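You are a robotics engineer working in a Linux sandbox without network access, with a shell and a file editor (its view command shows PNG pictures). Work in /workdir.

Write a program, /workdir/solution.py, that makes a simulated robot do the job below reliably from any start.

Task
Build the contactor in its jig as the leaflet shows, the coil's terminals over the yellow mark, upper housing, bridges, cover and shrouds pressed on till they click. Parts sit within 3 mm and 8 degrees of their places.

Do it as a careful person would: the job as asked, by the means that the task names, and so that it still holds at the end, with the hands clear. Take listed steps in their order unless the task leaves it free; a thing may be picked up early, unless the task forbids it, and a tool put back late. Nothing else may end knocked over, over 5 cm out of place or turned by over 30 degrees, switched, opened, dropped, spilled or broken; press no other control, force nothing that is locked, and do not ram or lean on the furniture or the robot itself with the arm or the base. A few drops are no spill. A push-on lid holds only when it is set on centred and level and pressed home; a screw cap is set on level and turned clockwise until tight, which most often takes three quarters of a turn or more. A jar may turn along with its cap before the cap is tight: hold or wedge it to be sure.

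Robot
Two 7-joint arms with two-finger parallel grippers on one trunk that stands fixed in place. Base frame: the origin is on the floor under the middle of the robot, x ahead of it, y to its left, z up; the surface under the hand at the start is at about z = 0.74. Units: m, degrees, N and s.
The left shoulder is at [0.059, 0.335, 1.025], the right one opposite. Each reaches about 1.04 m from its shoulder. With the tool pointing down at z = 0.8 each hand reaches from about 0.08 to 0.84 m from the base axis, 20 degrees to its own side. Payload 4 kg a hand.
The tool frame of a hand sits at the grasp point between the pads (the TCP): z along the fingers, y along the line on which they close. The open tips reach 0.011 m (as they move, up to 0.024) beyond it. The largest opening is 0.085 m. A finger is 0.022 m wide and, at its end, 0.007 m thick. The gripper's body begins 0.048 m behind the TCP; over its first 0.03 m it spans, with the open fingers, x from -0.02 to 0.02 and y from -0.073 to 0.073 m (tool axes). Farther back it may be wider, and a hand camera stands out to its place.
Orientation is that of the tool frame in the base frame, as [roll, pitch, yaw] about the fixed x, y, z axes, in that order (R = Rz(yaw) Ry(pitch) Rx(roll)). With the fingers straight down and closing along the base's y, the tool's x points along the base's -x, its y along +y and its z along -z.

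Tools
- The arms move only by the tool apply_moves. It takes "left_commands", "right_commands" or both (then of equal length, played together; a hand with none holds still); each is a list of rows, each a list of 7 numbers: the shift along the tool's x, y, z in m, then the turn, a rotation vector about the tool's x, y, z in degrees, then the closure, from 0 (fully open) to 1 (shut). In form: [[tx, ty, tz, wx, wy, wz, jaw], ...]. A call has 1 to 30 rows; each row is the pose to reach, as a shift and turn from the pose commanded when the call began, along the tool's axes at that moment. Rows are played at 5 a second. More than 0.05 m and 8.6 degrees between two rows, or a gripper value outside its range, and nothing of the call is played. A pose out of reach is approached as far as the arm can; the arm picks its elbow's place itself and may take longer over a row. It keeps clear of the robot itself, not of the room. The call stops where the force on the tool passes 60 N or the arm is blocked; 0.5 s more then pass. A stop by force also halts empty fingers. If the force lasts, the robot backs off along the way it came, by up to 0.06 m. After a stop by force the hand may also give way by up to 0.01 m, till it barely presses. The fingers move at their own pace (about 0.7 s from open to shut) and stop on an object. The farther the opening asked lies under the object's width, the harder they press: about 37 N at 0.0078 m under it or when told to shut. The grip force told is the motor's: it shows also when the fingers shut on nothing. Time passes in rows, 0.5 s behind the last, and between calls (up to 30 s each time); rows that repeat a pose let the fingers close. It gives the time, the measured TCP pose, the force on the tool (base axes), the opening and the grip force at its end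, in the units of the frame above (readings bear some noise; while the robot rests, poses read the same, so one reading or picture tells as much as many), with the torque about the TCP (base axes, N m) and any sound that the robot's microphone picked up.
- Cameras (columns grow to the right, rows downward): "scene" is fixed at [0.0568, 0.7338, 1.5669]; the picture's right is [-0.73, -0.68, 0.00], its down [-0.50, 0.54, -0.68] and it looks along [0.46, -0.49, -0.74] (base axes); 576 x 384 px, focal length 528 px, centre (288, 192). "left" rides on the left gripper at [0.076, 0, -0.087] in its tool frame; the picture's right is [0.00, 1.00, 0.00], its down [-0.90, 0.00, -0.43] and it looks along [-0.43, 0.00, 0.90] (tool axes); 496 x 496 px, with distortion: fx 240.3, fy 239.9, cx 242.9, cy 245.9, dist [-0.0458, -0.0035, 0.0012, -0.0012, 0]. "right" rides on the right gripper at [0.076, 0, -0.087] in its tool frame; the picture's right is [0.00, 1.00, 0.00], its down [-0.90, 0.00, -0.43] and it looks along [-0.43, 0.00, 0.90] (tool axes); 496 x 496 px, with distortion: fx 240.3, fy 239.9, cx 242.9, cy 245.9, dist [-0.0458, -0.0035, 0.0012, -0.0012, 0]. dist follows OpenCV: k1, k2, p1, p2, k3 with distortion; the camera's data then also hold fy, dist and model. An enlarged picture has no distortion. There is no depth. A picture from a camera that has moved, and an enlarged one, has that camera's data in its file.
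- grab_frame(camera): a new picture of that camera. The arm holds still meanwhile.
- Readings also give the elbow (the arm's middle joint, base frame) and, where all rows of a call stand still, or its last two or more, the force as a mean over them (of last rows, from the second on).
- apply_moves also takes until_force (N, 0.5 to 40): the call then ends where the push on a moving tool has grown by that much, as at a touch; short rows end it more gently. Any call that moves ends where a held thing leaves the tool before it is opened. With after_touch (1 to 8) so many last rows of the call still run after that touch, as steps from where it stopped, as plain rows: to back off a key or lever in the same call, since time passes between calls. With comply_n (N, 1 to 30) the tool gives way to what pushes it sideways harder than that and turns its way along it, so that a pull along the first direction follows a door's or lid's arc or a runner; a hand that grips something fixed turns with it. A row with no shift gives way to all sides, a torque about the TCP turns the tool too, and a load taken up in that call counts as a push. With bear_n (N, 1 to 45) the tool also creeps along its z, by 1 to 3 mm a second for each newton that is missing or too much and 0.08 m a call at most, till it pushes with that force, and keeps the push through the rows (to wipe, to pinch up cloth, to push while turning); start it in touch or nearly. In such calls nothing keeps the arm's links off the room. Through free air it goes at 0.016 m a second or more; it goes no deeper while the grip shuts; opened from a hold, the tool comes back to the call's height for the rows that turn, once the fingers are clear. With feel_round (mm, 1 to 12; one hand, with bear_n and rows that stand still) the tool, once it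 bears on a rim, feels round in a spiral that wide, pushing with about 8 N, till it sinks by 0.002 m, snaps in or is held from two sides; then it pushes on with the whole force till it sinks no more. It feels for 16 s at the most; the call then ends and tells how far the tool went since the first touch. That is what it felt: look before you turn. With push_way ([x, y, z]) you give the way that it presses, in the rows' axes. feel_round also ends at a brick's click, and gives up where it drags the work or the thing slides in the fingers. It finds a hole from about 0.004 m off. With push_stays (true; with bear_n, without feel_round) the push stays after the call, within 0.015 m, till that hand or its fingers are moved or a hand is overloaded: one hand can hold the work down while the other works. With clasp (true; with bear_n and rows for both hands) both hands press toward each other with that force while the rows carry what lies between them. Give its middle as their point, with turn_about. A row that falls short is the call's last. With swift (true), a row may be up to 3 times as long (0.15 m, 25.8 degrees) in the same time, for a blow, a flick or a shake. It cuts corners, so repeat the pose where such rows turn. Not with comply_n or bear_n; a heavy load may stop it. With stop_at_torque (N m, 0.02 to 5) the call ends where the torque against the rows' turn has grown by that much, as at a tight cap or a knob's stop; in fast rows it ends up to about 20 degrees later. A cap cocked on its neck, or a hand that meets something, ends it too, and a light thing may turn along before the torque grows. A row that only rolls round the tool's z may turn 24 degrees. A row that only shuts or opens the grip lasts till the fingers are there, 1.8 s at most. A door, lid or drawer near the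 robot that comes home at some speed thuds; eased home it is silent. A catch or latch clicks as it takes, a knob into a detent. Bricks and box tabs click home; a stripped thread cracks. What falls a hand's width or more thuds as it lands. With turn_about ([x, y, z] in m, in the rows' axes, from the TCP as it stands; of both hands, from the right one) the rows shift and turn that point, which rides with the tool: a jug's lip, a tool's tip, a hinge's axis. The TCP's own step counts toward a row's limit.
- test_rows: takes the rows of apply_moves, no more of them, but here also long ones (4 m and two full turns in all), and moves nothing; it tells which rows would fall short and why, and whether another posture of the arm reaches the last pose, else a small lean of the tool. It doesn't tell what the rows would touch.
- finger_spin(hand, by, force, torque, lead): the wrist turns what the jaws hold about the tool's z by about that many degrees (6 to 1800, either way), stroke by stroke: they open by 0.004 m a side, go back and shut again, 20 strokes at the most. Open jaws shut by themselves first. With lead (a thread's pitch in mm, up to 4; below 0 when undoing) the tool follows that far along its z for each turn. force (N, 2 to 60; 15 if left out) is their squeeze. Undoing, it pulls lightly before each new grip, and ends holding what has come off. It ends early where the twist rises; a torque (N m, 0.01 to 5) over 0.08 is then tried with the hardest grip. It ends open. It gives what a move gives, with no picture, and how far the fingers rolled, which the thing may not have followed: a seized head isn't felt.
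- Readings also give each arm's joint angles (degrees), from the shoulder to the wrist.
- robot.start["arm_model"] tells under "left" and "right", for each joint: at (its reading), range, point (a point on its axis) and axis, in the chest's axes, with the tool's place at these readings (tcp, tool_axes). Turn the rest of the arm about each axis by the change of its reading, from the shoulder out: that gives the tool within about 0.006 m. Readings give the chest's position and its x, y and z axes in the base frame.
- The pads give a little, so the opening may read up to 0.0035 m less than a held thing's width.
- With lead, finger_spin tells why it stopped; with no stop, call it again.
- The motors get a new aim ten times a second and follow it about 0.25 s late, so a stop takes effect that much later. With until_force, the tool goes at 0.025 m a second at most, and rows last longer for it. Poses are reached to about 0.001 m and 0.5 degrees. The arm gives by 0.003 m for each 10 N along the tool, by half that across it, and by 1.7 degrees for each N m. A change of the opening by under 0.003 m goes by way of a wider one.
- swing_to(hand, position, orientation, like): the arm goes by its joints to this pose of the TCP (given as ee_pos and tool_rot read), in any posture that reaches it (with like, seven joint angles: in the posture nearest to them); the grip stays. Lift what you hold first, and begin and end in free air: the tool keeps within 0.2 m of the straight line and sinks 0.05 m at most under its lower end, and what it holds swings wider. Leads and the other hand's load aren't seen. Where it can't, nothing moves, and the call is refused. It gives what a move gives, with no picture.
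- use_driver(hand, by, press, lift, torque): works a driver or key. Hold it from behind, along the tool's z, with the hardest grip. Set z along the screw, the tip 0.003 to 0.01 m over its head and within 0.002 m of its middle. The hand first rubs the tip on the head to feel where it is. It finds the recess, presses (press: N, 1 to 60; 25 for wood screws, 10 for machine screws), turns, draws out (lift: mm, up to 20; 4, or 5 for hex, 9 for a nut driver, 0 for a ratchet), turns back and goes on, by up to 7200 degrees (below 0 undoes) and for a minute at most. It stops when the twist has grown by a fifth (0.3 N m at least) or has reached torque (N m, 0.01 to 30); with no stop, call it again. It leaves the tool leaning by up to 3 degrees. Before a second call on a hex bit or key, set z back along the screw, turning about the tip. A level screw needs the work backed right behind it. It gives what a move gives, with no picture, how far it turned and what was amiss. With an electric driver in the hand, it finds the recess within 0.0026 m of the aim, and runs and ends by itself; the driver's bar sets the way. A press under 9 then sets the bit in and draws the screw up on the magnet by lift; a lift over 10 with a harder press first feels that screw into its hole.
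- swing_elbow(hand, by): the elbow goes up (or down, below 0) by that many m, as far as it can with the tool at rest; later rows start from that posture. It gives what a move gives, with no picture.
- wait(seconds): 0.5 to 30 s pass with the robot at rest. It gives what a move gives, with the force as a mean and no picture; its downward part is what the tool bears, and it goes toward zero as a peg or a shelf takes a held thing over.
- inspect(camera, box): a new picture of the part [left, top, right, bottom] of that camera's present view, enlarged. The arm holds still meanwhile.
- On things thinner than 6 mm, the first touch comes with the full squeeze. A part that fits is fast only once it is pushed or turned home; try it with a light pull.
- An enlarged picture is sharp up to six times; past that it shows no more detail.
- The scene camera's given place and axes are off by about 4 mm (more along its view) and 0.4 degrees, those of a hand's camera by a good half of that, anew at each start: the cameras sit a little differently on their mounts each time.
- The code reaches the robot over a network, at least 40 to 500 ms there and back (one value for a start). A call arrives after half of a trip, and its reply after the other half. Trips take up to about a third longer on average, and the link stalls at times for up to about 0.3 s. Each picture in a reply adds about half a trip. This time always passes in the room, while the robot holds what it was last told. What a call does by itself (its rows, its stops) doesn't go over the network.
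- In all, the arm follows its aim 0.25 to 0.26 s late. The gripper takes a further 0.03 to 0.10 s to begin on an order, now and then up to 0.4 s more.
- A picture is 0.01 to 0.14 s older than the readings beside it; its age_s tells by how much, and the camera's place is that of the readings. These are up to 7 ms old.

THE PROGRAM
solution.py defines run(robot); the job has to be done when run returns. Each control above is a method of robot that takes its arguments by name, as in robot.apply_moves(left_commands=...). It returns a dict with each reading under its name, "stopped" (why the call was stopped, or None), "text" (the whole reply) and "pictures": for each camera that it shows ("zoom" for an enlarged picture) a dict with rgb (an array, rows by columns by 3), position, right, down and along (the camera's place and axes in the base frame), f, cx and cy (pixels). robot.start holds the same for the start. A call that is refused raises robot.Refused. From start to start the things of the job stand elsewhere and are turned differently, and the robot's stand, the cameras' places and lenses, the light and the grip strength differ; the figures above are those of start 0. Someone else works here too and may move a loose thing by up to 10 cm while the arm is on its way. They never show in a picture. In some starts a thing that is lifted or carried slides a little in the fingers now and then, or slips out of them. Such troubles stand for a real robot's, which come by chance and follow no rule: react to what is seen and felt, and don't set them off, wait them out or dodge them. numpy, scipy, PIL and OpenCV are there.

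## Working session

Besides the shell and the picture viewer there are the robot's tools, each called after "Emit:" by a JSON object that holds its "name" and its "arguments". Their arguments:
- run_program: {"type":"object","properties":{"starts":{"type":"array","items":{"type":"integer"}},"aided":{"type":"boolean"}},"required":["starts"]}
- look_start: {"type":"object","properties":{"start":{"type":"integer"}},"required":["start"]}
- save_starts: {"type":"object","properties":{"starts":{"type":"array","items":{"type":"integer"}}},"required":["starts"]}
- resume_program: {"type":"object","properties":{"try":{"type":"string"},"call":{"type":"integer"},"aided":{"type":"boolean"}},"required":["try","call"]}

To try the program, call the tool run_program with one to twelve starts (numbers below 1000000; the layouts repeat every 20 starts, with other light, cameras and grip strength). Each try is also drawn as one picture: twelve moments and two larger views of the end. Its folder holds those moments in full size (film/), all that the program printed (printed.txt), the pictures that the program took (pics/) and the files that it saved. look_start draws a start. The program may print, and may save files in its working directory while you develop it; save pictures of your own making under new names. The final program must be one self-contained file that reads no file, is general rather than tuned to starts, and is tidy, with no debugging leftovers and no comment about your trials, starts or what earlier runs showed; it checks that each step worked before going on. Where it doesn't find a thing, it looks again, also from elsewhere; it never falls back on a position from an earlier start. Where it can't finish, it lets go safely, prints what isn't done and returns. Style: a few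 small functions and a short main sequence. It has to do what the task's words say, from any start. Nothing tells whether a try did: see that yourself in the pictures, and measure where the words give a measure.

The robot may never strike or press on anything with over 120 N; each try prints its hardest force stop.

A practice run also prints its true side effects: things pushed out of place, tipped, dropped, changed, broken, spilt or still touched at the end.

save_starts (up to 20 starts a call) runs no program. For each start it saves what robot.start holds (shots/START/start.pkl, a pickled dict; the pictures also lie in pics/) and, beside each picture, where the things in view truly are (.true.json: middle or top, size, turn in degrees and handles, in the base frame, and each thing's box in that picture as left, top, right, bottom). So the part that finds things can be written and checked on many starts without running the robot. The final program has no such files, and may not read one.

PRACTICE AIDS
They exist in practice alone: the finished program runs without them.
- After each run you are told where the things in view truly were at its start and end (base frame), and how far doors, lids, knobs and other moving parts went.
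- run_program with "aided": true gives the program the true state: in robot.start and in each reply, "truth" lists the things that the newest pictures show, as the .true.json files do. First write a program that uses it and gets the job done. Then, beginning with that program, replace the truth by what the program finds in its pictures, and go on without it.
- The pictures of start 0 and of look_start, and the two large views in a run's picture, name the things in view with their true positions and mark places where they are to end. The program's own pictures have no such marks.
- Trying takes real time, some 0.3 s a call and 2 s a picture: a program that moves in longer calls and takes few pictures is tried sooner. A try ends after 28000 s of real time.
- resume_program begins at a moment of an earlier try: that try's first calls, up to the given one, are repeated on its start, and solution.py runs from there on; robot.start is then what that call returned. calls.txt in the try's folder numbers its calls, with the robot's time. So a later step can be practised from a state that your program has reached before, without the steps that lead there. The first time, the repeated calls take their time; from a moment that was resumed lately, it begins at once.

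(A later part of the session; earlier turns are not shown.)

```bash
cd /workdir && ls && wc -l src/* dev/* && cat src/a_geom.py src/b_shapes.py
```

```text
all.txt
dev
lst.py
pics
runs
shots
solution.py
src
start0
  100 src/a_geom.py
   97 src/b_shapes.py
  175 src/d_hand.py
   38 dev/base.py
   46 dev/collect.py
  116 dev/fitdev.py
   21 dev/hand0.py
   15 dev/m1.py
    8 dev/m2.pkl
   43 dev/m2.py
   25 dev/m3.py
    4 dev/m4.pkl
   18 dev/m4.py
   13 dev/mont.py
   26 dev/tools.py
  745 total
"""Build the contactor CK-25 in its jig, in the leaflet's order.

Every part is a model made of boxes, whose edges and colours are matched to the hand cameras' pictures.
Lengths are in mm and angles in degrees; a pose is a 4x4 matrix, in the base frame unless it says otherwise.
"""
from itertools import product

import cv2
import numpy as np
from numpy.linalg import inv, norm
from scipy.spatial.transform import Rotation

TABLE = 740.0
UP = np.array([0.0, 0.0, 1.0])


class Trouble(Exception):
    """A step that could not be done."""


# ------------------------------------------------------------------ geometry

def frame(x=0, y=0, z=0, yaw=0, pitch=0, roll=0):
    pose = np.eye(4)
    pose[:3, :3] = Rotation.from_euler("xyz", [roll, pitch, yaw], degrees=True).as_matrix()
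    pose[:3, 3] = x, y, z
    return pose


def twist(v):
    """The pose with the shift v[:3] and the rotation vector v[3:]."""
    pose = np.eye(4)
    pose[:3, :3] = cv2.Rodrigues(np.radians(np.array(v[3:], float)))[0]
    pose[:3, 3] = v[:3]
    return pose


def between(a, b):
    """Shift and rotation vector that lead from pose a to pose b, in a's axes."""
    step = inv(a) @ b
    return np.r_[step[:3, 3], Rotation.from_matrix(step[:3, :3]).as_rotvec(degrees=True)]


def carry(pose, points):
    return np.asarray(points, float) @ np.swapaxes(pose[..., :3, :3], -1, -2) + pose[..., None, :3, 3]


def put(pose, position):
    return np.vstack([np.c_[pose[:3, :3], position], pose[3]])


def shifted(pose, shift):
    return put(pose, pose[:3, 3] + shift)


def unit(v):
    return v / (norm(v, axis=-1, keepdims=True) + 1e-12)


def angle(a, b):
    return np.degrees(np.arccos(np.clip(unit(a) @ unit(b), -1, 1)))


def turning(a, b):
    """Rotation vector of the least turn that takes direction a to direction b."""
    return unit(np.cross(a, b)) * angle(a, b)


def wrap(degrees):
    return (degrees + 180) % 360 - 180


def bearing(v):
    return np.degrees(np.arctan2(v[1], v[0]))


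def tool(heading, lean=(0, 0, 0)):
    """A tool that points down with its camera toward the heading, then leant by a rotation vector."""
    return twist([0, 0, 0, *lean]) @ frame(yaw=heading, roll=180)


def lattice(box, step):
    """Points that fill a box (x0, x1, y0, y1, z0, z1), its corners included."""
    axes = [np.linspace(lo, hi, int(np.ceil((hi - lo) / step)) + 1) for lo, hi in np.reshape(box, (3, 2))]
    return np.stack(np.meshgrid(*axes, indexing="ij"), -1).reshape(-1, 3)


def depth_in(points, boxes):
    """How deep each point lies in the boxes; below zero, how far it is outside."""
    p = points[:, None]
    return np.minimum(p - boxes[..., 0], boxes[..., 1] - p).min(2).max(1)


def hidden(points, eye, boxes):
    """Whether a box lies between each point and the eye."""
    ray = unit(eye - points)[:, None, :, None] + 1e-9
    t = (boxes + [0.05, -0.05] - points[:, None, :, None]) / ray
    return (np.maximum(t.min(3).max(2), 0) < t.max(3).min(2)).any(1)


# ------------------------------------------------------------------ models

def both(box):
    """A box and its mirror images in x and y."""
    x0, x1, y0, y1, z0, z1 = box
    return sorted({(*x, *y, z0, z1) for x in ((x0, x1), (-x1, -x0)) for y in ((y0, y1), (-y1, -y0))})


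def poles(box):
    """A box at each of the three poles."""
    x0, x1, y0, y1, z0, z1 = box
    return [(x0, x1, y0 + y, y1 + y, z0, z1) for y in (-17, 0, 17)]


def spaced(low, high, step):
    return np.linspace(low, high, 2 * max(1, round((high - low) / step)) + 1)[1::2]


def box_edges(box, step):
    """Points along a box's edges, each with the edge's direction."""
    for axis in np.flatnonzero(box[:, 1] > box[:, 0]):
        spans = [np.unique(span) for span in box]
        spans[axis] = spaced(*box[axis], step)
        yield from ((*point, *np.eye(3)[axis]) for point in product(*spans))


def ring_edges(x, y, z, radius, step):
    for a in spaced(0, 2 * np.pi, min(0.6, step / radius)):
        yield x + radius * np.cos(a), y + radius * np.sin(a), z, -np.sin(a), np.cos(a), 0


def box_faces(box, step):
    """Points just outside a box's faces."""
    for axis, side in product(range(3), range(2)):
        spans = [spaced(*span, step) for span in box]
        spans[axis] = [box[axis, side] + 0.2 * side - 0.1]
        yield from product(*spans)


class Shape:
    """Solid boxes and flat marks by colour, and level rings (x, y, z, radius). Its foot is at z = 0."""

    def __init__(self, solids, marks=None, rings=(), step=1.5, turns=2, hull=None):
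        self.turns = turns
        painted = [(colour, np.reshape(box, (3, 2)).astype(float))
                   for group in (solids, marks or {}) for colour, boxes in group.items() for box in boxes]
        self.boxes = np.array([box for _, box in painted if np.ptp(box, axis=1).all()] or [np.zeros((3, 2))])
        self.hull = self.boxes if hull is None else np.reshape(hull, (-1, 3, 2)).astype(float)
        self.corners = np.vstack([lattice(box, 1e4) for box in self.hull])
        self.middle = (self.corners.min(0) + self.corners.max(0)) / 2
        self.radius = norm(self.corners - self.middle, axis=1).max()
        edges = np.reshape([e for _, box in painted for e in box_edges(box, step)], (-1, 6))
        a, b = (np.roll(edges[:, 3:], k, 1) * 0.05 for k in (1, 2))
        filled = sum(depth_in(edges[:, :3] + d, self.boxes) > 0 for d in (a + b, a - b, b - a, -a - b))
        edges = np.array([*edges[np.isin(filled, (0, 1, 3))], *(e for r in rings for e in ring_edges(*r, step))])
        self.edges, self.along = edges[:, :3], edges[:, 3:]


STAND = {"steel": [(-79, 79, -54.4, 54.4, -10, 0)],
         "white": both((-44.1, 44.1, 28.5, 37.7, 0, 5.9)) + both((44.5, 53.5, -28.2, 28.2, 0, 5.9))}
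LOWER = {"black": [(-43.9, 43.9, -27.8, 27.8, 0, 4)] + both((27, 43.9, -27.8, 27.8, 0, 45.6))
         + both((27, 39.6, -24, 24, 45.6, 49.3)) + both((-27, 27, 8.8, 11, 0, 8.8))
         + both((-27, 27, 24.5, 27.8, 0, 13.6))}
SHAPES = {
    "base": Shape({**STAND, **LOWER}, {"yellow": [(-42.1, 42.1, -52.1, -42.1, 0.1, 0.1),
                                                  (-20.2, 20.2, -27.8, -24.5, 13.7, 13.7)]}, step=2.5, turns=1),
    "core": Shape({"steel": [(-25.8, 25.8, -6.7, 6.7, 0, 9.1), (-6.7, 6.7, -6.7, 6.7, 9, 29.5)]
                   + both((19.2, 25.8, -6.7, 6.7, 9, 29.5))}),
    "bobbin": Shape({"blue": [(-17.9, 17.9, -21, 21, 0, 3)] + both((7.7, 17.9, -7.7, 7.7, 26.8, 29.8))
                     + both((-17.9, 17.9, 7.7, 21, 26.8, 29.8)) + both((13.6, 16.9, -3.8, 3.8, 29.8, 31.9))
                     + both((-3.8, 3.8, 13.6, 16.9, 29.8, 31.9)),
                     "copper": [(-17.2, 17.2, -16.9, 16.9, 3, 26.8)],
                     "yellow": [(-13.2, 13.2, -23.1, -16.9, 19.6, 28.4)]}, turns=1),
    "spring": Shape({}, rings=[(0, 0, 11.2, 12.4), (0, 0, 11.2, 10.9), (0, 0, 0.8, 12.4), (0, 0, 0.8, 10.9)],
                    turns=12, hull=[(-12.4, 12.4, -5, 5, 0, 12), (-5, 5, -12.4, 12.4, 0, 12), (-9, 9, -9, 9, 0, 12)]),
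    "armature": Shape({"steel": [(-25.6, 25.6, -6.5, 6.5, 18, 26.6), (-6.5, 6.5, -6.5, 6.5, 0.3, 18.1)]
                       + both((19.6, 25.6, -6.5, 6.5, 0.3, 18.1)),
                       "red": [(-8, 8, -22.4, 22.4, 26.6, 31.6)] + poles((-4.5, 4.5, -4.8, 4.8, 31.6, 45.3))
                       + poles((-1.6, 1.6, -1.6, 1.6, 45.3, 52.3))}),
    "housing": Shape({"steel": both((5.8, 44, -24.3, 24.3, 0, 30.6)) + both((-44, 44, 24.3, 28, 0, 30.6))
                      + both((7.3, 44, 7, 10, 30.6, 35.8)) + both((-29.5, 29.5, 24.3, 28, 30.6, 37.2))
                      + both((-22.4, 22.4, 23.8, 25.4, 37.2, 41.2)) + both((41.4, 44, 24.3, 28, 30.6, 35.9))
                      + both((8.1, 11.3, -24.3, 24.3, 30.6, 33.4)) + both((42.7, 44, -24.3, 24.3, 30.6, 33.4))},
                     {"white": both((-31.2, 31.2, 28.1, 28.1, 6, 22.3))}, step=2.5),
    "contact": Shape({"brass": [(-6.8, 6.8, -5.9, 5.9, 0, 14.4)], "copper": [(6.8, 23.2, -4.3, 4.3, 0, 2.4)]},
                     {"black": [(-6.9, -6.9, -3.9, 3.9, 3.7, 10.6)]},
                     rings=[(0, 0, 14.6, 2.6), (19.2, 0, 3.9, 3.1)], step=1, turns=1),
    "bridge": Shape({"white": both((2.6, 6, -2.6, 2.6, 0, 13.2)) + both((-6, 6, 2.6, 6, 0, 13.2)),
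                     "copper": both((6, 19.5, -4.3, 4.3, 1.4, 3.6))}, step=1),
    "cover": Shape({"black": [(-26.3, 26.3, -27.8, 27.8, 0, 21.8)]},
                   {"red": [(-5.1, 5.1, -8.1, 8.1, 21.9, 21.9)],
                    "black": poles((18.2, 22, -5, 5, 21.9, 21.9)) + poles((-22, -18.2, -5, 5, 21.9, 21.9))}),
    "shroud": Shape({"white": [(-8, 8, -27.9, 27.9, 18.4, 22.7)] + both((-5, 5, 25, 27.3, 0, 18.4))},
                    rings=[(0, y, 22.8, 3.3) for y in (-17, 0, 17)]),
}
```

```bash
cd /workdir && cat src/d_hand.py dev/collect.py
```

```text
# ------------------------------------------------------------------ hands

MOUNT = frame(76, 0, -86.5, yaw=90, roll=-25.49)
FULL = 85.0


def tip_reach(opening):
    """How far the fingertips reach beyond the TCP."""
    return np.sqrt(57.15 ** 2 - (opening / 2 - 5.2) ** 2) - 32.8


def hand_points(opening):
    """Points that outline a hand, in the tool's axes; all but the fingertips with room to spare."""
    y, z = opening / 2, tip_reach(opening)
    finger = np.vstack([lattice((-11, 11, y, y + 7, z - 7, z), 2.4), lattice((-11, 11, y, y + 14, z - 38, z - 8), 6),
                        lattice((-21, 21, 0, min(y + 36, 76), -45, z - 38), 12)])
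    body = [(-24, 24, -77, 77, -90, -43), (-66, 50, -48, 48, -210, -76), (50, 107, -22, 22, -125, -75),
            (30, 88, -50, 50, -170, -118)]
    return np.vstack([finger, finger * [1, -1, 1], *(lattice(box, 20) for box in body)])


def clearance(points, things):
    """The least distance of the points from the table and from things, given as (shape, pose)."""
    least = points[:, 2].min() - TABLE
    for shape, pose in things:
        local = carry(inv(pose), points)
        local = local[norm(local - shape.middle, axis=1) < shape.radius + 30]
        if len(local):
            least = min(least, -depth_in(local, shape.hull).max())
    return least


class Hand:
    """One arm with its gripper and camera."""

    def __init__(self, robot, side):
        self.robot, self.side = robot, side
        self.sign = 1 if side == "left" else -1
        self.shoulder = np.array([60, 335 * self.sign, 1025])
        self.mount = MOUNT.copy()
        self.opening = FULL
        self.load = np.zeros((0, 3))
        self.read(robot.start)

    def read(self, reply):
        roll, pitch, yaw = reply[self.side + "_tool_rot"]
        self.pose = frame(*np.multiply(reply[self.side + "_ee_pos"], 1000), yaw, pitch, roll)
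        self.width = reply[self.side + "_gripper_width"] * 1000
        self.force = np.array(reply[self.side + "_ft_force"])
        self.joints = reply[self.side + "_joint angles"]
        return reply

    def wrist(self, pose):
        return pose[:3, 3] - 309.5 * pose[:3, 2] - self.shoulder

    def posture(self, pose):
        """Stretch of the arm, bend of the wrist and turn of the last joint at a pose, with the elbow up."""
        wrist = self.wrist(pose)
        stretch = norm(wrist)
        drop = np.degrees(np.arccos(np.clip((stretch ** 2 + 314.3 ** 2 - 420.8 ** 2) / (628.6 * stretch), -1, 1)))
        forearm = twist([0, 0, 0, *unit(np.cross(UP, wrist)) * drop])[:3, :3] @ unit(wrist)
        return stretch, angle(forearm, pose[:3, 2]), bearing(forearm @ pose[:3, :3])

    def strain(self, pose):
        """A cost for poses near the arm's limits; infinite beyond them."""
        stretch, bend, turn = self.posture(pose)
        if not (255 < stretch < 726 and 18 < bend < 110 and abs(turn) < 160):
            return np.inf
        return max(0, stretch - 700) / 4 + max(0, abs(turn) - 110) / 3 + max(0, 35 - bend) / 2

    def play(self, poses, **options):
        """Play the poses as rows, with the present opening."""
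        for first in range(0, len(poses), 30):
            rows = [[*(between(self.pose, pose) / [1000, 1000, 1000, 1, 1, 1]).tolist(), 1 - self.opening / FULL]
                    for pose in poses[first:first + 30]]
            reply = self.read(self.robot.apply_moves(**{self.side + "_commands": rows}, **options))
            if reply["stopped"]:
                break
        return reply

    def slide(self, goal, step=30, **options):
        """Go straight to a pose near by."""
        way = between(self.pose, goal)
        count = int(max(norm(way[:3]) / step, norm(way[3:]) / 7)) + 1
        return self.play([self.pose @ twist(way * k / count) for k in range(1, count + 1)], **options)

    def settle(self, goal, within=0.4):
        """Correct the pose in damped steps, since the joints stick and overshoot."""
        for _ in range(8):
            way = between(self.pose, goal)
            if norm((goal - self.pose)[:2, 3]) < within and norm(way[:3]) < 1.5 and norm(way[3:]) < 0.6:
                break
            self.slide(self.pose @ twist(way * (0.9 if norm(way[:3]) > 2.5 else 0.45)))

    def set_opening(self, opening):
        self.opening = float(np.clip(opening, 0, FULL))
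        return self.play([self.pose])

    def heading_and_lean(self, pose, turn):
        """A pose's heading, unwrapped to suit the last joint's turn, and its lean."""
        lean = turning(-UP, pose[:3, 2])
        middle = bearing(self.wrist(pose)) + turn
        return np.r_[middle + wrap(bearing((twist([0, 0, 0, *-lean]) @ pose)[:3, 0]) - middle), lean]

    def within_reach(self, pose):
        """The pose, drawn in or out till the arm reaches it."""
        wrist = self.wrist(pose)
        level = np.sqrt(max(np.clip(norm(wrist), 255, 728) ** 2 - wrist[2] ** 2, 1))
        return shifted(pose, np.r_[unit(wrist[:2]) * level - wrist[:2], 0])

    def route(self, goal, height, bow):
        """Poses up to a height, across in a bow toward the robot, and down to the goal."""
        a, b = self.pose[:3, 3], goal[:3, 3]
        turn_a = self.heading_and_lean(self.pose, -self.sign * self.joints[6])
        turn_b = self.heading_and_lean(goal, self.posture(goal)[2])
        corners = [np.r_[a, turn_a], np.r_[a[:2], max(height, a[2]), turn_a],
                   np.r_[(a[:2] + b[:2]) / 2 - [bow, 0], max(height, (a[2] + b[2]) / 2), (turn_a + turn_b) / 2],
                   np.r_[b[:2], max(height, b[2]), turn_b], np.r_[b, turn_b]]
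        poses = []
        for p, q in zip(corners, corners[1:]):
            count = int(np.ceil(max(norm((q - p)[:3]) / 32, (abs(q - p)[3] + norm((q - p)[4:])) / 7)))
            poses += [self.within_reach(put(tool(v[3], v[4:]), v[:3])) for v in np.linspace(p, q, count + 1)[1:]]
        return poses or [goal]

    def travel(self, goal, things):
        """Go to a pose by the lowest route that keeps the hand and its load clear of the things."""
        points = np.vstack([hand_points(max(self.opening, self.width))[::3], self.load])
        lowest = min(self.pose[2, 3], goal[2, 3])
        options = sorted(product(range(0, 280, 25), (0, 70, 140)), key=lambda option: option[0] + option[1] / 2)
        for rise, bow in options:
            poses = self.route(goal, lowest + rise, bow)
            gaps = [min(norm((pose - end)[:2, 3]) for end in (self.pose, goal)) for pose in poses]
            if all(clearance(carry(pose, points), things) > min(18, gap) for pose, gap in zip(poses, gaps) if gap > 3):
                break
        else:
            raise Trouble("no free way for the %s hand" % self.side)
        stopped = self.play(poses + poses[-1:])["stopped"]
        if abs(wrap(self.joints[2])) > 35:
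            self.read(self.robot.swing_elbow(hand=self.side, by=0.3))
        if stopped or norm(between(self.pose, goal)) > 8:
            raise Trouble("the %s hand did not get there (%s)" % (self.side, stopped))

    def park(self, things):
        self.travel(put(tool(self.sign * 30), (330, self.sign * 540, 990)), things)

    def picture(self, box):
        """An enlarged picture of a box of the camera's view."""
        box = [int(np.clip(edge, 0, 496)) for edge in box]
        return View(self, self.robot.inspect(camera=self.side, box=box)["pictures"]["zoom"])

    def picture_of(self, point, radius):
        """An enlarged picture of a ball around a point."""
        camera = self.robot.start["pictures"][self.side]
        x, y, z = carry(inv(self.pose @ self.mount), [point])[0]
        spread = 1 + camera["dist"][0] * (x * x + y * y) / z ** 2
        u, v = camera["cx"] + camera["f"] * spread * x / z, camera["cy"] + camera["f"] * spread * y / z
        half = max(42, camera["f"] * radius * norm([x, y, z]) / z ** 2)
        return self.picture([u - half, v - half, u + half, v + half])

    def vantage(self, point, spots, things, leans=(0, 12, 24), headings=range(0, 360, 20)):
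        """The handiest tool poses, all turned alike, that have the point at the given spots of the tool frame."""
        outward = unit(np.cross(point - self.shoulder, UP))
        now = self.heading_and_lean(self.pose, -self.sign * self.joints[6])[0]
        options = []
        for heading, lean in product(headings, {*leans, *np.negative(leans)}):
            turned = tool(heading, outward * lean)
            poses = [put(turned, point - turned[:3, :3] @ spot) for spot in spots]
            swing = abs(self.heading_and_lean(poses[0], self.posture(poses[0])[2])[0] - now)
            options.append((max(map(self.strain, poses)) + abs(lean) + swing / 15, poses))
        for cost, poses in sorted(options, key=lambda option: option[0]):
            if cost < np.inf and all(clearance(carry(pose, hand_points(FULL)), things) > 15 for pose in poses):
                return poses
        return None


import json,time
class View:
    def __init__(s,hand,pic):
        LOG.append(dict(tag=TAG[0],side=hand.side,tool=hand.pose.tolist(),pos=pic['position'].tolist()))
LOG=[];TAG=[0];TRUE={}
NAME={'magnet core':'core','blue bobbin':'bobbin','return spring':'spring','red armature':'armature','fixed contact':'contact','upper housing':'housing','contact bridge':'bridge','arc cover':'cover','terminal shroud':'shroud','lower housing':'base'}
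def run(robot):
    insp=robot.inspect
    def inspect(**k):
        r=insp(**k)
        for t in r.get('truth',[]): TRUE[(t['name'],tuple(t['centre']))]=t
        return r
    robot.inspect=inspect
    H=[Hand(robot,'left'),Hand(robot,'right')]
    try:
        for h in H: h.park([])
        for h in H:
            TAG[0]='survey'
            for i,y in enumerate((525,315,105)):
                for x in (360,560,760)[::1 if i%2==0 else -1]:
                    P=np.array([x,y*h.sign,TABLE])
                    v=h.vantage(P,[np.array([52,0,290.])],[],headings=range(-60,61,20));h.travel(v[0],[]);h.picture_of(P,135)
            TAG[0]='wide';h.picture([0,0,496,496])
            h.park([])
        things=[]
        for (n,c),t in TRUE.items():
            if n in NAME:
                sh=SHAPES[NAME[n]];things.append((sh,put(frame(yaw=t['yaw']),[c[0]*1000,c[1]*1000,t['foot_top_z'][0]*1000]),NAME[n],np.array(c)*1000))
        jig=[t for t in things if t[2]=='base'][0]
        obst=[t[:2] for t in things]+[(Shape({'white':[(-400,400,0,300,0,300)]},step=100),frame(jig[3][0]+150,jig[3][1],TABLE,yaw=-90,roll=-29))]
        for h in H:
            TAG[0]='cal'
            for turn,lean,spot in ((0,15,(20,0,130)),(-90,0,(-10,0,120)),(90,0,(20,0,120)),(90,20,(70,20,130))):
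                az=bearing(jig[3]-h.shoulder)
                v=h.vantage(jig[3],[np.array(spot,float)],obst,leans=(lean,lean+8,lean+16),headings=[az+turn,az+turn+15,az+turn-15])
                if v is None: print('no cal view',h.side,turn);continue
                h.travel(v[0],obst);h.picture_of(jig[3],85)
            for sh,ps,n,c in sorted(things,key=lambda t:t[3][1]*h.sign):
                if n=='base' or (c[1]>0)!=(h.sign>0): continue
                TAG[0]=[n,c.tolist()];k=1+max(0,sh.radius-35)/60
                v=h.vantage(c,[np.array([15,65,85*k]),np.array([70,-60,90*k])],obst)
                if v is None: print('no view',n,c);continue
                for p in v: h.travel(p,obst);h.picture_of(c,sh.radius+18)
            h.park(obst)
    finally:
        json.dump(dict(log=LOG,true=list(TRUE.values())),open('log.json','w'))
```

```bash
cd /workdir && cat dev/fitdev.py dev/tools.py dev/mont.py; ls runs
```

```text
"""offline fit of box dimensions, poses and the camera mount. units: mm"""
import sys;sys.path.insert(0,'/workdir/dev')
from tools import *
np.set_printoptions(precision=2,suppress=True,linewidth=170)
def T(R=np.eye(3),p=(0,0,0)):
    M=np.eye(4);M[:3,:3]=R;M[:3,3]=p;return M
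def exp(v): return T(Rot.from_rotvec(v[3:],degrees=True).as_matrix(),v[:3])
def ap(M,P): return P@M[:3,:3].T+M[:3,3]
MOUNT=T(np.array([[0,-0.90267,-0.43032],[1,0,0],[0,-0.43032,0.90267]]),[76,0,-86.5])
def mir(b,x=True,y=True):
    out=[tuple(b)]
    if x and abs(b[0]+b[1])>1e-6: out+=[(-c[1],-c[0],*c[2:]) for c in out]
    if y and abs(b[2]+b[3])>1e-6: out+=[(*c[:2],-c[3],-c[2],*c[4:]) for c in out]
    return out
def segs(boxes,rects=(),circles=()):
    S=[]
    for b in list(boxes)+list(rects):
        b=np.reshape(b,(3,2))
        for a in range(3):
            if b[a,0]==b[a,1]: continue
            u,v=(a+1)%3,(a+2)%3
            for i in range(1 if b[u,0]==b[u,1] else 2):
                for j in range(1 if b[v,0]==b[v,1] else 2):
                    s=np.zeros((2,3));s[:,a]=b[a];s[:,u]=b[u,i];s[:,v]=b[v,j];S.append(s)
    for x,y,z,r in circles:
        t=np.linspace(0,2*np.pi,25);P=np.c_[x+r*np.cos(t),y+r*np.sin(t),z+0*t]
        S+=[P[i:i+2] for i in range(24)]
    return np.array(S)
def inside(P,B): return ((P[:,None]>B[None,:,:,0])&(P[:,None]<B[None,:,:,1])).all(2).any(1)
class Model:
    def __init__(s,fn,par,step=1.0,free=None):
        s.fn=fn;s.par=dict(par);s.free=list(par) if free is None else free
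        m=s.make(s.par);S=segs(*m);nb=12*len(m[0]);B=np.array(m[0]).reshape(-1,3,2)
        L=np.linalg.norm(S[:,1]-S[:,0],axis=1);n=np.maximum(1,(L/step).astype(int))
        s.i=np.repeat(np.arange(len(S)),n);s.f=np.concatenate([(np.arange(k)+.5)/k for k in n])
        P,D=s.pts(s.par);u=np.roll(abs(D),1,1)*.05;v=np.roll(abs(D),2,1)*.05
        occ=np.array([inside(P+a*u+b*v,B) for a in(-1,1) for b in(-1,1)]).sum(0)
        keep=(occ%2==1)|(s.i>=nb)
        s.i,s.f=s.i[keep],s.f[keep]
    def make(s,par): 
        from types import SimpleNamespace as NS
        return s.fn(NS(**par))
    def pts(s,par):
        S=segs(*s.make(par))[s.i];D=S[:,1]-S[:,0]
        return S[:,0]+s.f[:,None]*D,D/np.linalg.norm(D,axis=1,keepdims=True)
    def visible(s,P,eye):
        B=np.array(s.make(s.par)[0]).reshape(-1,3,2)+[.03,-.03];d=eye-P;d/=np.linalg.norm(d,axis=1,keepdims=True)
        t=(B[None]-P[:,None,:,None])/(d[:,None,:,None]+1e-9)
        return ~(np.maximum(t.min(3).max(2),0)<t.max(3).min(2)).any(1)
class View:
    def __init__(s,pic,tool=None,grp=0):
        s.pic=pic;s.tool=tool if tool is not None else T(np.c_[pic['right'],pic['down'],pic['along']],pic['position']*1000)@np.linalg.inv(MOUNT)
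        s.im=np.sqrt(pic['rgb'].astype(np.float32)/255+.01);s.bl={};s.grp=grp
    def cam(s,mount): return s.tool@MOUNT@exp(mount)
    def px(s,Pc): return np.c_[s.pic['cx']+s.pic['f']*Pc[:,0]/Pc[:,2],s.pic['cy']+s.pic['f']*Pc[:,1]/Pc[:,2]]
    def match(s,q,n,r):
        sg=max(.8,round(r/8,1))
        if sg not in s.bl: s.bl[sg]=cv2.GaussianBlur(s.im,(0,0),sg)
        t=np.linspace(-r,r,25);tg=n[:,::-1]*[1,-1];g=0
        for a in(-2.5,0,2.5):
            X=(q[:,None]+t[None,:,None]*n[:,None]+a*sg*tg[:,None]).astype(np.float32)
            g=g+cv2.remap(s.bl[sg],X[...,0],X[...,1],cv2.INTER_LINEAR,borderMode=cv2.BORDER_REPLICATE)/3
        g=np.linalg.norm(g[:,2:]-g[:,:-2],axis=2)/(2*(t[1]-t[0]))*sg;t=t[1:-1]
        pk=np.zeros_like(g);pk[:,1:-1]=np.where((g[:,1:-1]>=g[:,2:])&(g[:,1:-1]>g[:,:-2]),g[:,1:-1],0)
        sc=pk/(pk+.03)*np.exp(-(t/r)**2*1.5);k=np.clip(sc.argmax(1),1,len(t)-2);I=np.arange(len(q))
        a,b,c=g[I,k-1],g[I,k],g[I,k+1];off=t[k]+np.clip(.5*(a-c)/(a-2*b+c-1e-9),-.5,.5)*(t[1]-t[0])
        w=pk[I,k];return off,(w/(w+.02))**2
def fit(objs,mount,radii,dims=False,cal=False,verbose=True):
    """objs: list of dict(model,pose,views); mount: (groups,6)"""
    models=list({id(o['model']):o['model'] for o in objs}.values())
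    for rad in radii:
        obs=[]
        for k,o in enumerate(objs):
            P,D=o['model'].pts(o['model'].par)
            for v in o['views']:
                M=np.linalg.inv(v.cam(mount[v.grp]))@o['pose'];Pc=ap(M,P);q=v.px(Pc);t=v.px(ap(M,P+D*.1))-q
                ok=o['model'].visible(P,np.linalg.inv(M)[:3,3])&(q>3).all(1)&(q<492).all(1)&(np.linalg.norm(t,axis=1)>.02*v.pic['f']/Pc[:,2])
                if ok.sum()<5: continue
                n=t[ok,::-1]*[1,-1];n/=np.linalg.norm(n,axis=1,keepdims=True);sc=v.pic['f']/Pc[ok,2].mean()
                off,w=v.match(q[ok],n,rad*sc);obs.append((k,v,ok,n,(q[ok]*n).sum(1)+off,w,sc))
        names=[(m,a) for m in models for a in (m.free if dims else [])]
        N=6*len(objs)+mount.size*cal+len(names)
        def res(x):
            mt=mount+(x[6*len(objs):6*len(objs)+mount.size].reshape(-1,6) if cal else 0)
            PP={}
            for m in models:
                par=dict(m.par);ch=False
                for j,(mm,a) in enumerate(names):
                    if mm is m and x[N-len(names)+j]: par[a]+=x[N-len(names)+j];ch=True
                PP[id(m)]=m.pts(par)[0] if ch else base[id(m)]
            return np.concatenate([((v.px(ap(np.linalg.inv(v.cam(mt[v.grp]))@objs[k]['pose']@exp(x[6*k:6*k+6]),PP[id(objs[k]['model'])][ok]))*n).sum(1)-d)/sc for k,v,ok,n,d,w,sc in obs])
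        base={id(m):m.pts(m.par)[0] for m in models}
        r0=res(np.zeros(N));J=np.array([(res(np.eye(N)[i]*.01)-r0)/.01 for i in range(N)]).T
        w0=np.concatenate([o[5] for o in obs]);x=np.zeros(N)
        for it in range(6):
            r=r0+J@x;w=w0/(1+(r/(rad*.3))**2)
            x=-np.linalg.solve(J.T@(w[:,None]*J)+np.eye(N)*.3,J.T@(w*r0))
        for k,o in enumerate(objs): o['pose']=o['pose']@exp(x[6*k:6*k+6])
        if cal: mount+=x[6*len(objs):6*len(objs)+mount.size].reshape(-1,6)
        for j,(m,a) in enumerate(names): m.par[a]+=x[N-len(names)+j]
    if verbose:
        print('rms',np.sqrt((w*r*r).sum()/w.sum()).round(3),'score',w.mean().round(3),'mount',mount)
        for o in objs: print('  pose',o['pose'][:3,3],Rot.from_matrix(o['pose'][:3,:3]).as_euler('xyz',degrees=True))
        if dims:
            for m in models: print('  ',{a:round(float(b),2) for a,b in m.par.items()})
    return w.mean()
def draw(o,v,mount,gamma=.6,k=1):
    im=(255*(v.pic['rgb']/255.)**gamma).astype(np.uint8);im=cv2.resize(im,None,fx=k,fy=k,interpolation=cv2.INTER_CUBIC)
    P,D=o['model'].pts(o['model'].par);M=np.linalg.inv(v.cam(mount[v.grp]))@o['pose']
    for q in v.px(ap(M,P[o['model'].visible(P,np.linalg.inv(M)[:3,3])])): cv2.circle(im,tuple(int(c) for c in ((q+.5)*k-.5)*16),12,(0,255,0),-1,cv2.LINE_AA,4)
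    return im
def runviews(run,tcp=True):
    log=json.load(open(f'{run}/log.json'));F=sorted(glob.glob(f'{run}/pics/*zoom.png'));V={}
    for l,f in zip(log,F): V.setdefault(l['name'],[]).append(View(load(f),T(rpy(l['r']),np.array(l['p'])*1000) if tcp else None,int(l['side']=='right')))
    return V
def pose(x,y,z,yaw,roll=0,pitch=0): return T(rpy([roll,pitch,yaw]),[x,y,z])
import json,glob,numpy as np,cv2,sys
from PIL import Image
from scipy.spatial.transform import Rotation as Rot
def load(f):
    d={k:(np.array(v) if isinstance(v,list) else v) for k,v in json.load(open(f[:-4]+'.json')).items()}
    d['rgb']=np.array(Image.open(f).convert('RGB'));d['file']=f;return d
def rpy(r): return Rot.from_euler('xyz',r,degrees=True).as_matrix()
def proj(pic,P):
    P=np.asarray(P)-pic['position'];z=P@pic['along'];x=P@pic['right']/z;y=P@pic['down']/z
    return np.stack([pic['cx']+pic['f']*x,pic['cy']+pic['f']*y],-1)
def rect(pic,o,u,v,hu,hv,s=8,grid=10,gamma=0.6):
    """plane through o (m) with axes u (right), v (up); half sizes in mm; s px/mm"""
    a=(np.arange(int(2*hu*s))+.5)/s-hu;b=hv-(np.arange(int(2*hv*s))+.5)/s
    P=np.array(o)+(a[None,:,None]*np.array(u)+b[:,None,None]*np.array(v))/1000
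    q=proj(pic,P).astype(np.float32);im=cv2.remap(pic['rgb'],q[...,0],q[...,1],cv2.INTER_CUBIC)
    im=(255*(im/255.)**gamma).astype(np.uint8)
    for t in range(-int(hu//grid)*grid,int(hu)+1,grid):
        x=int((t+hu)*s);cv2.putText(im,str(t),(x+1,10),0,0.35,(255,0,255),1)
        for w in range(-int(hv//grid)*grid,int(hv)+1,grid):
            y=int((hv-w)*s);cv2.drawMarker(im,(x,y),(0,255,0),0,5);cv2.putText(im,str(w),(1,y-1),0,0.35,(255,0,255),1)
    return im
def save(ims,f='pics/m.png',cols=None):
    cols=cols or len(ims);h=max(i.shape[0] for i in ims);w=max(i.shape[1] for i in ims)
    W=np.zeros((h*((len(ims)+cols-1)//cols),w*cols,3),np.uint8)
    for k,i in enumerate(ims): W[h*(k//cols):h*(k//cols)+i.shape[0],w*(k%cols):w*(k%cols)+i.shape[1]]=i
    Image.fromarray(W).save(f)
import sys,glob
from PIL import Image,ImageDraw
def mont(files,out,cols=4,rot=0,size=None):
    ims=[Image.open(f).convert('RGB').rotate(rot) for f in files]
    w,h=size or ims[0].size
    W=Image.new('RGB',(w*cols,h*((len(ims)+cols-1)//cols)))
    for i,(m,f) in enumerate(zip(ims,files)):
        m=m.resize((w,h),Image.LANCZOS);ImageDraw.Draw(m).text((3,3),f.split('/')[-1][:-4],fill=(255,0,255))
        W.paste(m,(w*(i%cols),h*(i//cols)))
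    W.save(out)
if __name__=='__main__':
    out,cols,rot,size=sys.argv[1:5]
    mont(sys.argv[5:],out,int(cols),int(rot),(int(size),)*2 if int(size) else None)
002_start0
003_start0
004_start0
005_start0
006_start0
007_start0
008_start1
008_start5
```

```bash
cd /workdir && python dev/mont.py pics/m.png 5 0 380 runs/008_start1/pics/*zoom.png && cat dev/base.py | head -50; head -40 all.txt
```

```text
import numpy as np, cv2, math
from scipy.spatial.transform import Rotation as Rot
def rpy(r): return Rot.from_euler('xyz',r,degrees=True).as_matrix()
def down(yaw): return rpy([180,0,180+yaw])
class Arm:
    def __init__(s,robot,side):
        s.robot=robot;s.side=side;s.last=robot.start
        s.p=np.array(robot.start[side+'_ee_pos']);s.R=rpy(robot.start[side+'_tool_rot']);s.jaw=0
    def go(s,p,R=None,jaw=None,step=0.045,hold=0,**kw):
        p=np.array(p,float);R=s.R if R is None else R;jaw=s.jaw if jaw is None else jaw
        rv=Rot.from_matrix(s.R.T@R).as_rotvec(degrees=True)
        n=max(1,int(np.ceil(max(np.linalg.norm(p-s.p)/step,np.linalg.norm(rv)/8))))
        k=int(np.ceil(n/28));p0,R0=s.p,s.R;m=int(np.ceil(n/k))
        for j in range(k):
            rows=[]
            for i in range(1,m+1):
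                f=(j*m+i)/(k*m);pi=p0+f*(p-p0);Ri=R0@Rot.from_rotvec(rv*f,degrees=True).as_matrix()
                rows.append([*(s.R.T@(pi-s.p)),*Rot.from_matrix(s.R.T@Ri).as_rotvec(degrees=True),jaw])
            rows+= [rows[-1]]*hold
            r=s.robot.apply_moves(**{s.side+'_commands':[[float(v) for v in x] for x in rows]},**kw)
            s.p,s.R=np.array(r[s.side+'_ee_pos']),rpy(r[s.side+'_tool_rot'])
        s.jaw=jaw;s.last=r
        return r
CAM_T=np.array([0.076,0,-0.087])
CAM_R=np.array([[0,1,0],[-0.9028,0,-0.43],[-0.43,0,0.9028]]).T
def proj(pic,P):
    P=np.atleast_2d(P)-pic['position'];z=P@pic['along'];x=P@pic['right']/z;y=P@pic['down']/z
    if 'dist' in pic:
        k1,k2,p1,p2,_=pic['dist'];r2=x*x+y*y;f=1+k1*r2+k2*r2*r2
        x,y=x*f+2*p1*x*y+p2*(r2+2*x*x),y*f+p1*(r2+2*y*y)+2*p2*x*y
    return np.c_[pic['cx']+pic['f']*x,pic['cy']+pic.get('fy',pic['f'])*y]
def campic(arm):
    p=np.array(arm.last[arm.side+'_ee_pos']);R=rpy(arm.last[arm.side+'_tool_rot']);C=R@CAM_R
    d=dict(arm.robot.start['pictures'][arm.side]);d.update(position=p+R@CAM_T,right=C[:,0],down=C[:,1],along=C[:,2]);return d
def zoom(arm,P,size):
    c=campic(arm);u,v=proj(c,P)[0];d=np.linalg.norm(np.array(P)-c['position']);h=max(42,size/2/d*240)
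    b=[int(np.clip(x,0,495)) for x in (u-h,v-h,u+h,v+h)]
    return arm.robot.inspect(camera=arm.side,box=b)['pictures']['zoom']
--- 0 16 [0.4734, 0.2666, 1.0609] [0.4463, -0.11, 1.076] [-0.0002, -0.0002, 1.0248] [0.0568 0.7338 1.5669]
   arc cover        [0.622, 0.518, 0.757] 9.0 11 [0.74, 0.774] 
   blue bobbin      [0.406, 0.173, 0.756] -59.0 0 [0.74, 0.773] 
   contact bridge   [0.46, 0.108, 0.747] 12.0 0 [0.74, 0.753] 
   contact bridge   [0.536, -0.007, 0.751] 144.0 15 [0.74, 0.763] 
   contact bridge   [0.569, -0.228, 0.755] -36.0 0 [0.748, 0.761] 
   fixed contact    [0.388, -0.222, 0.747] -161.0 0 [0.74, 0.755] 
   fixed contact    [0.432, 0.005, 0.755] 98.0 90 [0.74, 0.77] 
   fixed contact    [0.497, 0.182, 0.747] 140.0 0 [0.74, 0.755] 
   fixed contact    [0.516, -0.324, 0.747] 144.0 0 [0.74, 0.755] 
   fixed contact    [0.652, -0.216, 0.755] -167.0 0 [0.748, 0.763] 
   fixed contact    [0.697, 0.051, 0.747] 41.0 0 [0.74, 0.755] 
   magnet core      [0.689, 0.266, 0.763] 168.0 0 [0.748, 0.778] 
   red armature     [0.365, 0.346, 0.766] -141.0 0 [0.74, 0.793] 
   return spring    [0.572, 0.586, 0.746] -179.0 0 [0.74, 0.752] 
   terminal shroud  [0.628, -0.02, 0.755] -26.0 9 [0.74, 0.771] 
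   upper housing    [0.574, 0.275, 0.768] 141.0 0 [0.748, 0.789] 
--- 1 16 [0.4342, 0.1516, 1.0772] [0.438, -0.3216, 1.0697] [0.0001, -0.0, 1.0249] [ 0.1548 -0.2972  1.8055]
   arc cover        [0.75, 0.255, 0.751] 152.0 0 [0.74, 0.762] 
   blue bobbin      [0.489, 0.099, 0.761] -61.0 11 [0.74, 0.782] 
   contact bridge   [0.278, -0.31, 0.747] -7.0 0 [0.74, 0.753] 
   contact bridge   [0.287, -0.364, 0.747] 61.0 0 [0.74, 0.753] 
   contact bridge   [0.312, -0.415, 0.751] 54.0 14 [0.74, 0.763] 
   fixed contact    [0.303, -0.113, 0.747] 12.0 0 [0.74, 0.755] 
   fixed contact    [0.369, 0.055, 0.747] 171.0 0 [0.74, 0.755] 
   fixed contact    [0.373, -0.034, 0.747] 92.0 0 [0.74, 0.755] 
   fixed contact    [0.388, -0.117, 0.747] -165.0 0 [0.74, 0.755] 
   fixed contact    [0.532, -0.383, 0.755] 177.0 0 [0.748, 0.763] 
   fixed contact    [0.546, -0.135, 0.746] -125.0 90 [0.74, 0.753] 
   magnet core      [0.332, -0.007, 0.755] -111.0 0 [0.74, 0.77] 
   red armature     [0.301, 0.326, 0.77] -159.0 10 [0.74, 0.801] 
   return spring    [0.353, 0.19, 0.754] 161.0 0 [0.748, 0.76] 
   terminal shroud  [0.338, -0.166, 0.755] 83.0 9 [0.74, 0.771] 
   upper housing    [0.542, 0.192, 0.768] -92.0 0 [0.748, 0.789] 
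--- 2 16 [0.4503, 0.0931, 1.0601] [0.4775, -0.2599, 1.0527] [-0.0001, 0.0002, 1.0247] [ 0.0673 -0.4482  1.6056]
   arc cover        [0.427, 0.484, 0.755] 151.0 7 [0.74, 0.771] 
   blue bobbin      [0.644, 0.477, 0.756] -101.0 0 [0.74, 0.773] 
   contact bridge   [0.359, -0.022, 0.747] 118.0 0 [0.74, 0.753] 
   contact bridge   [0.412, -0.252, 0.755] 123.0 0 [0.748, 0.761] 
   contact bridge   [0.429, -0.316, 0.751] -42.0 14 [0.74, 0.763] 
```

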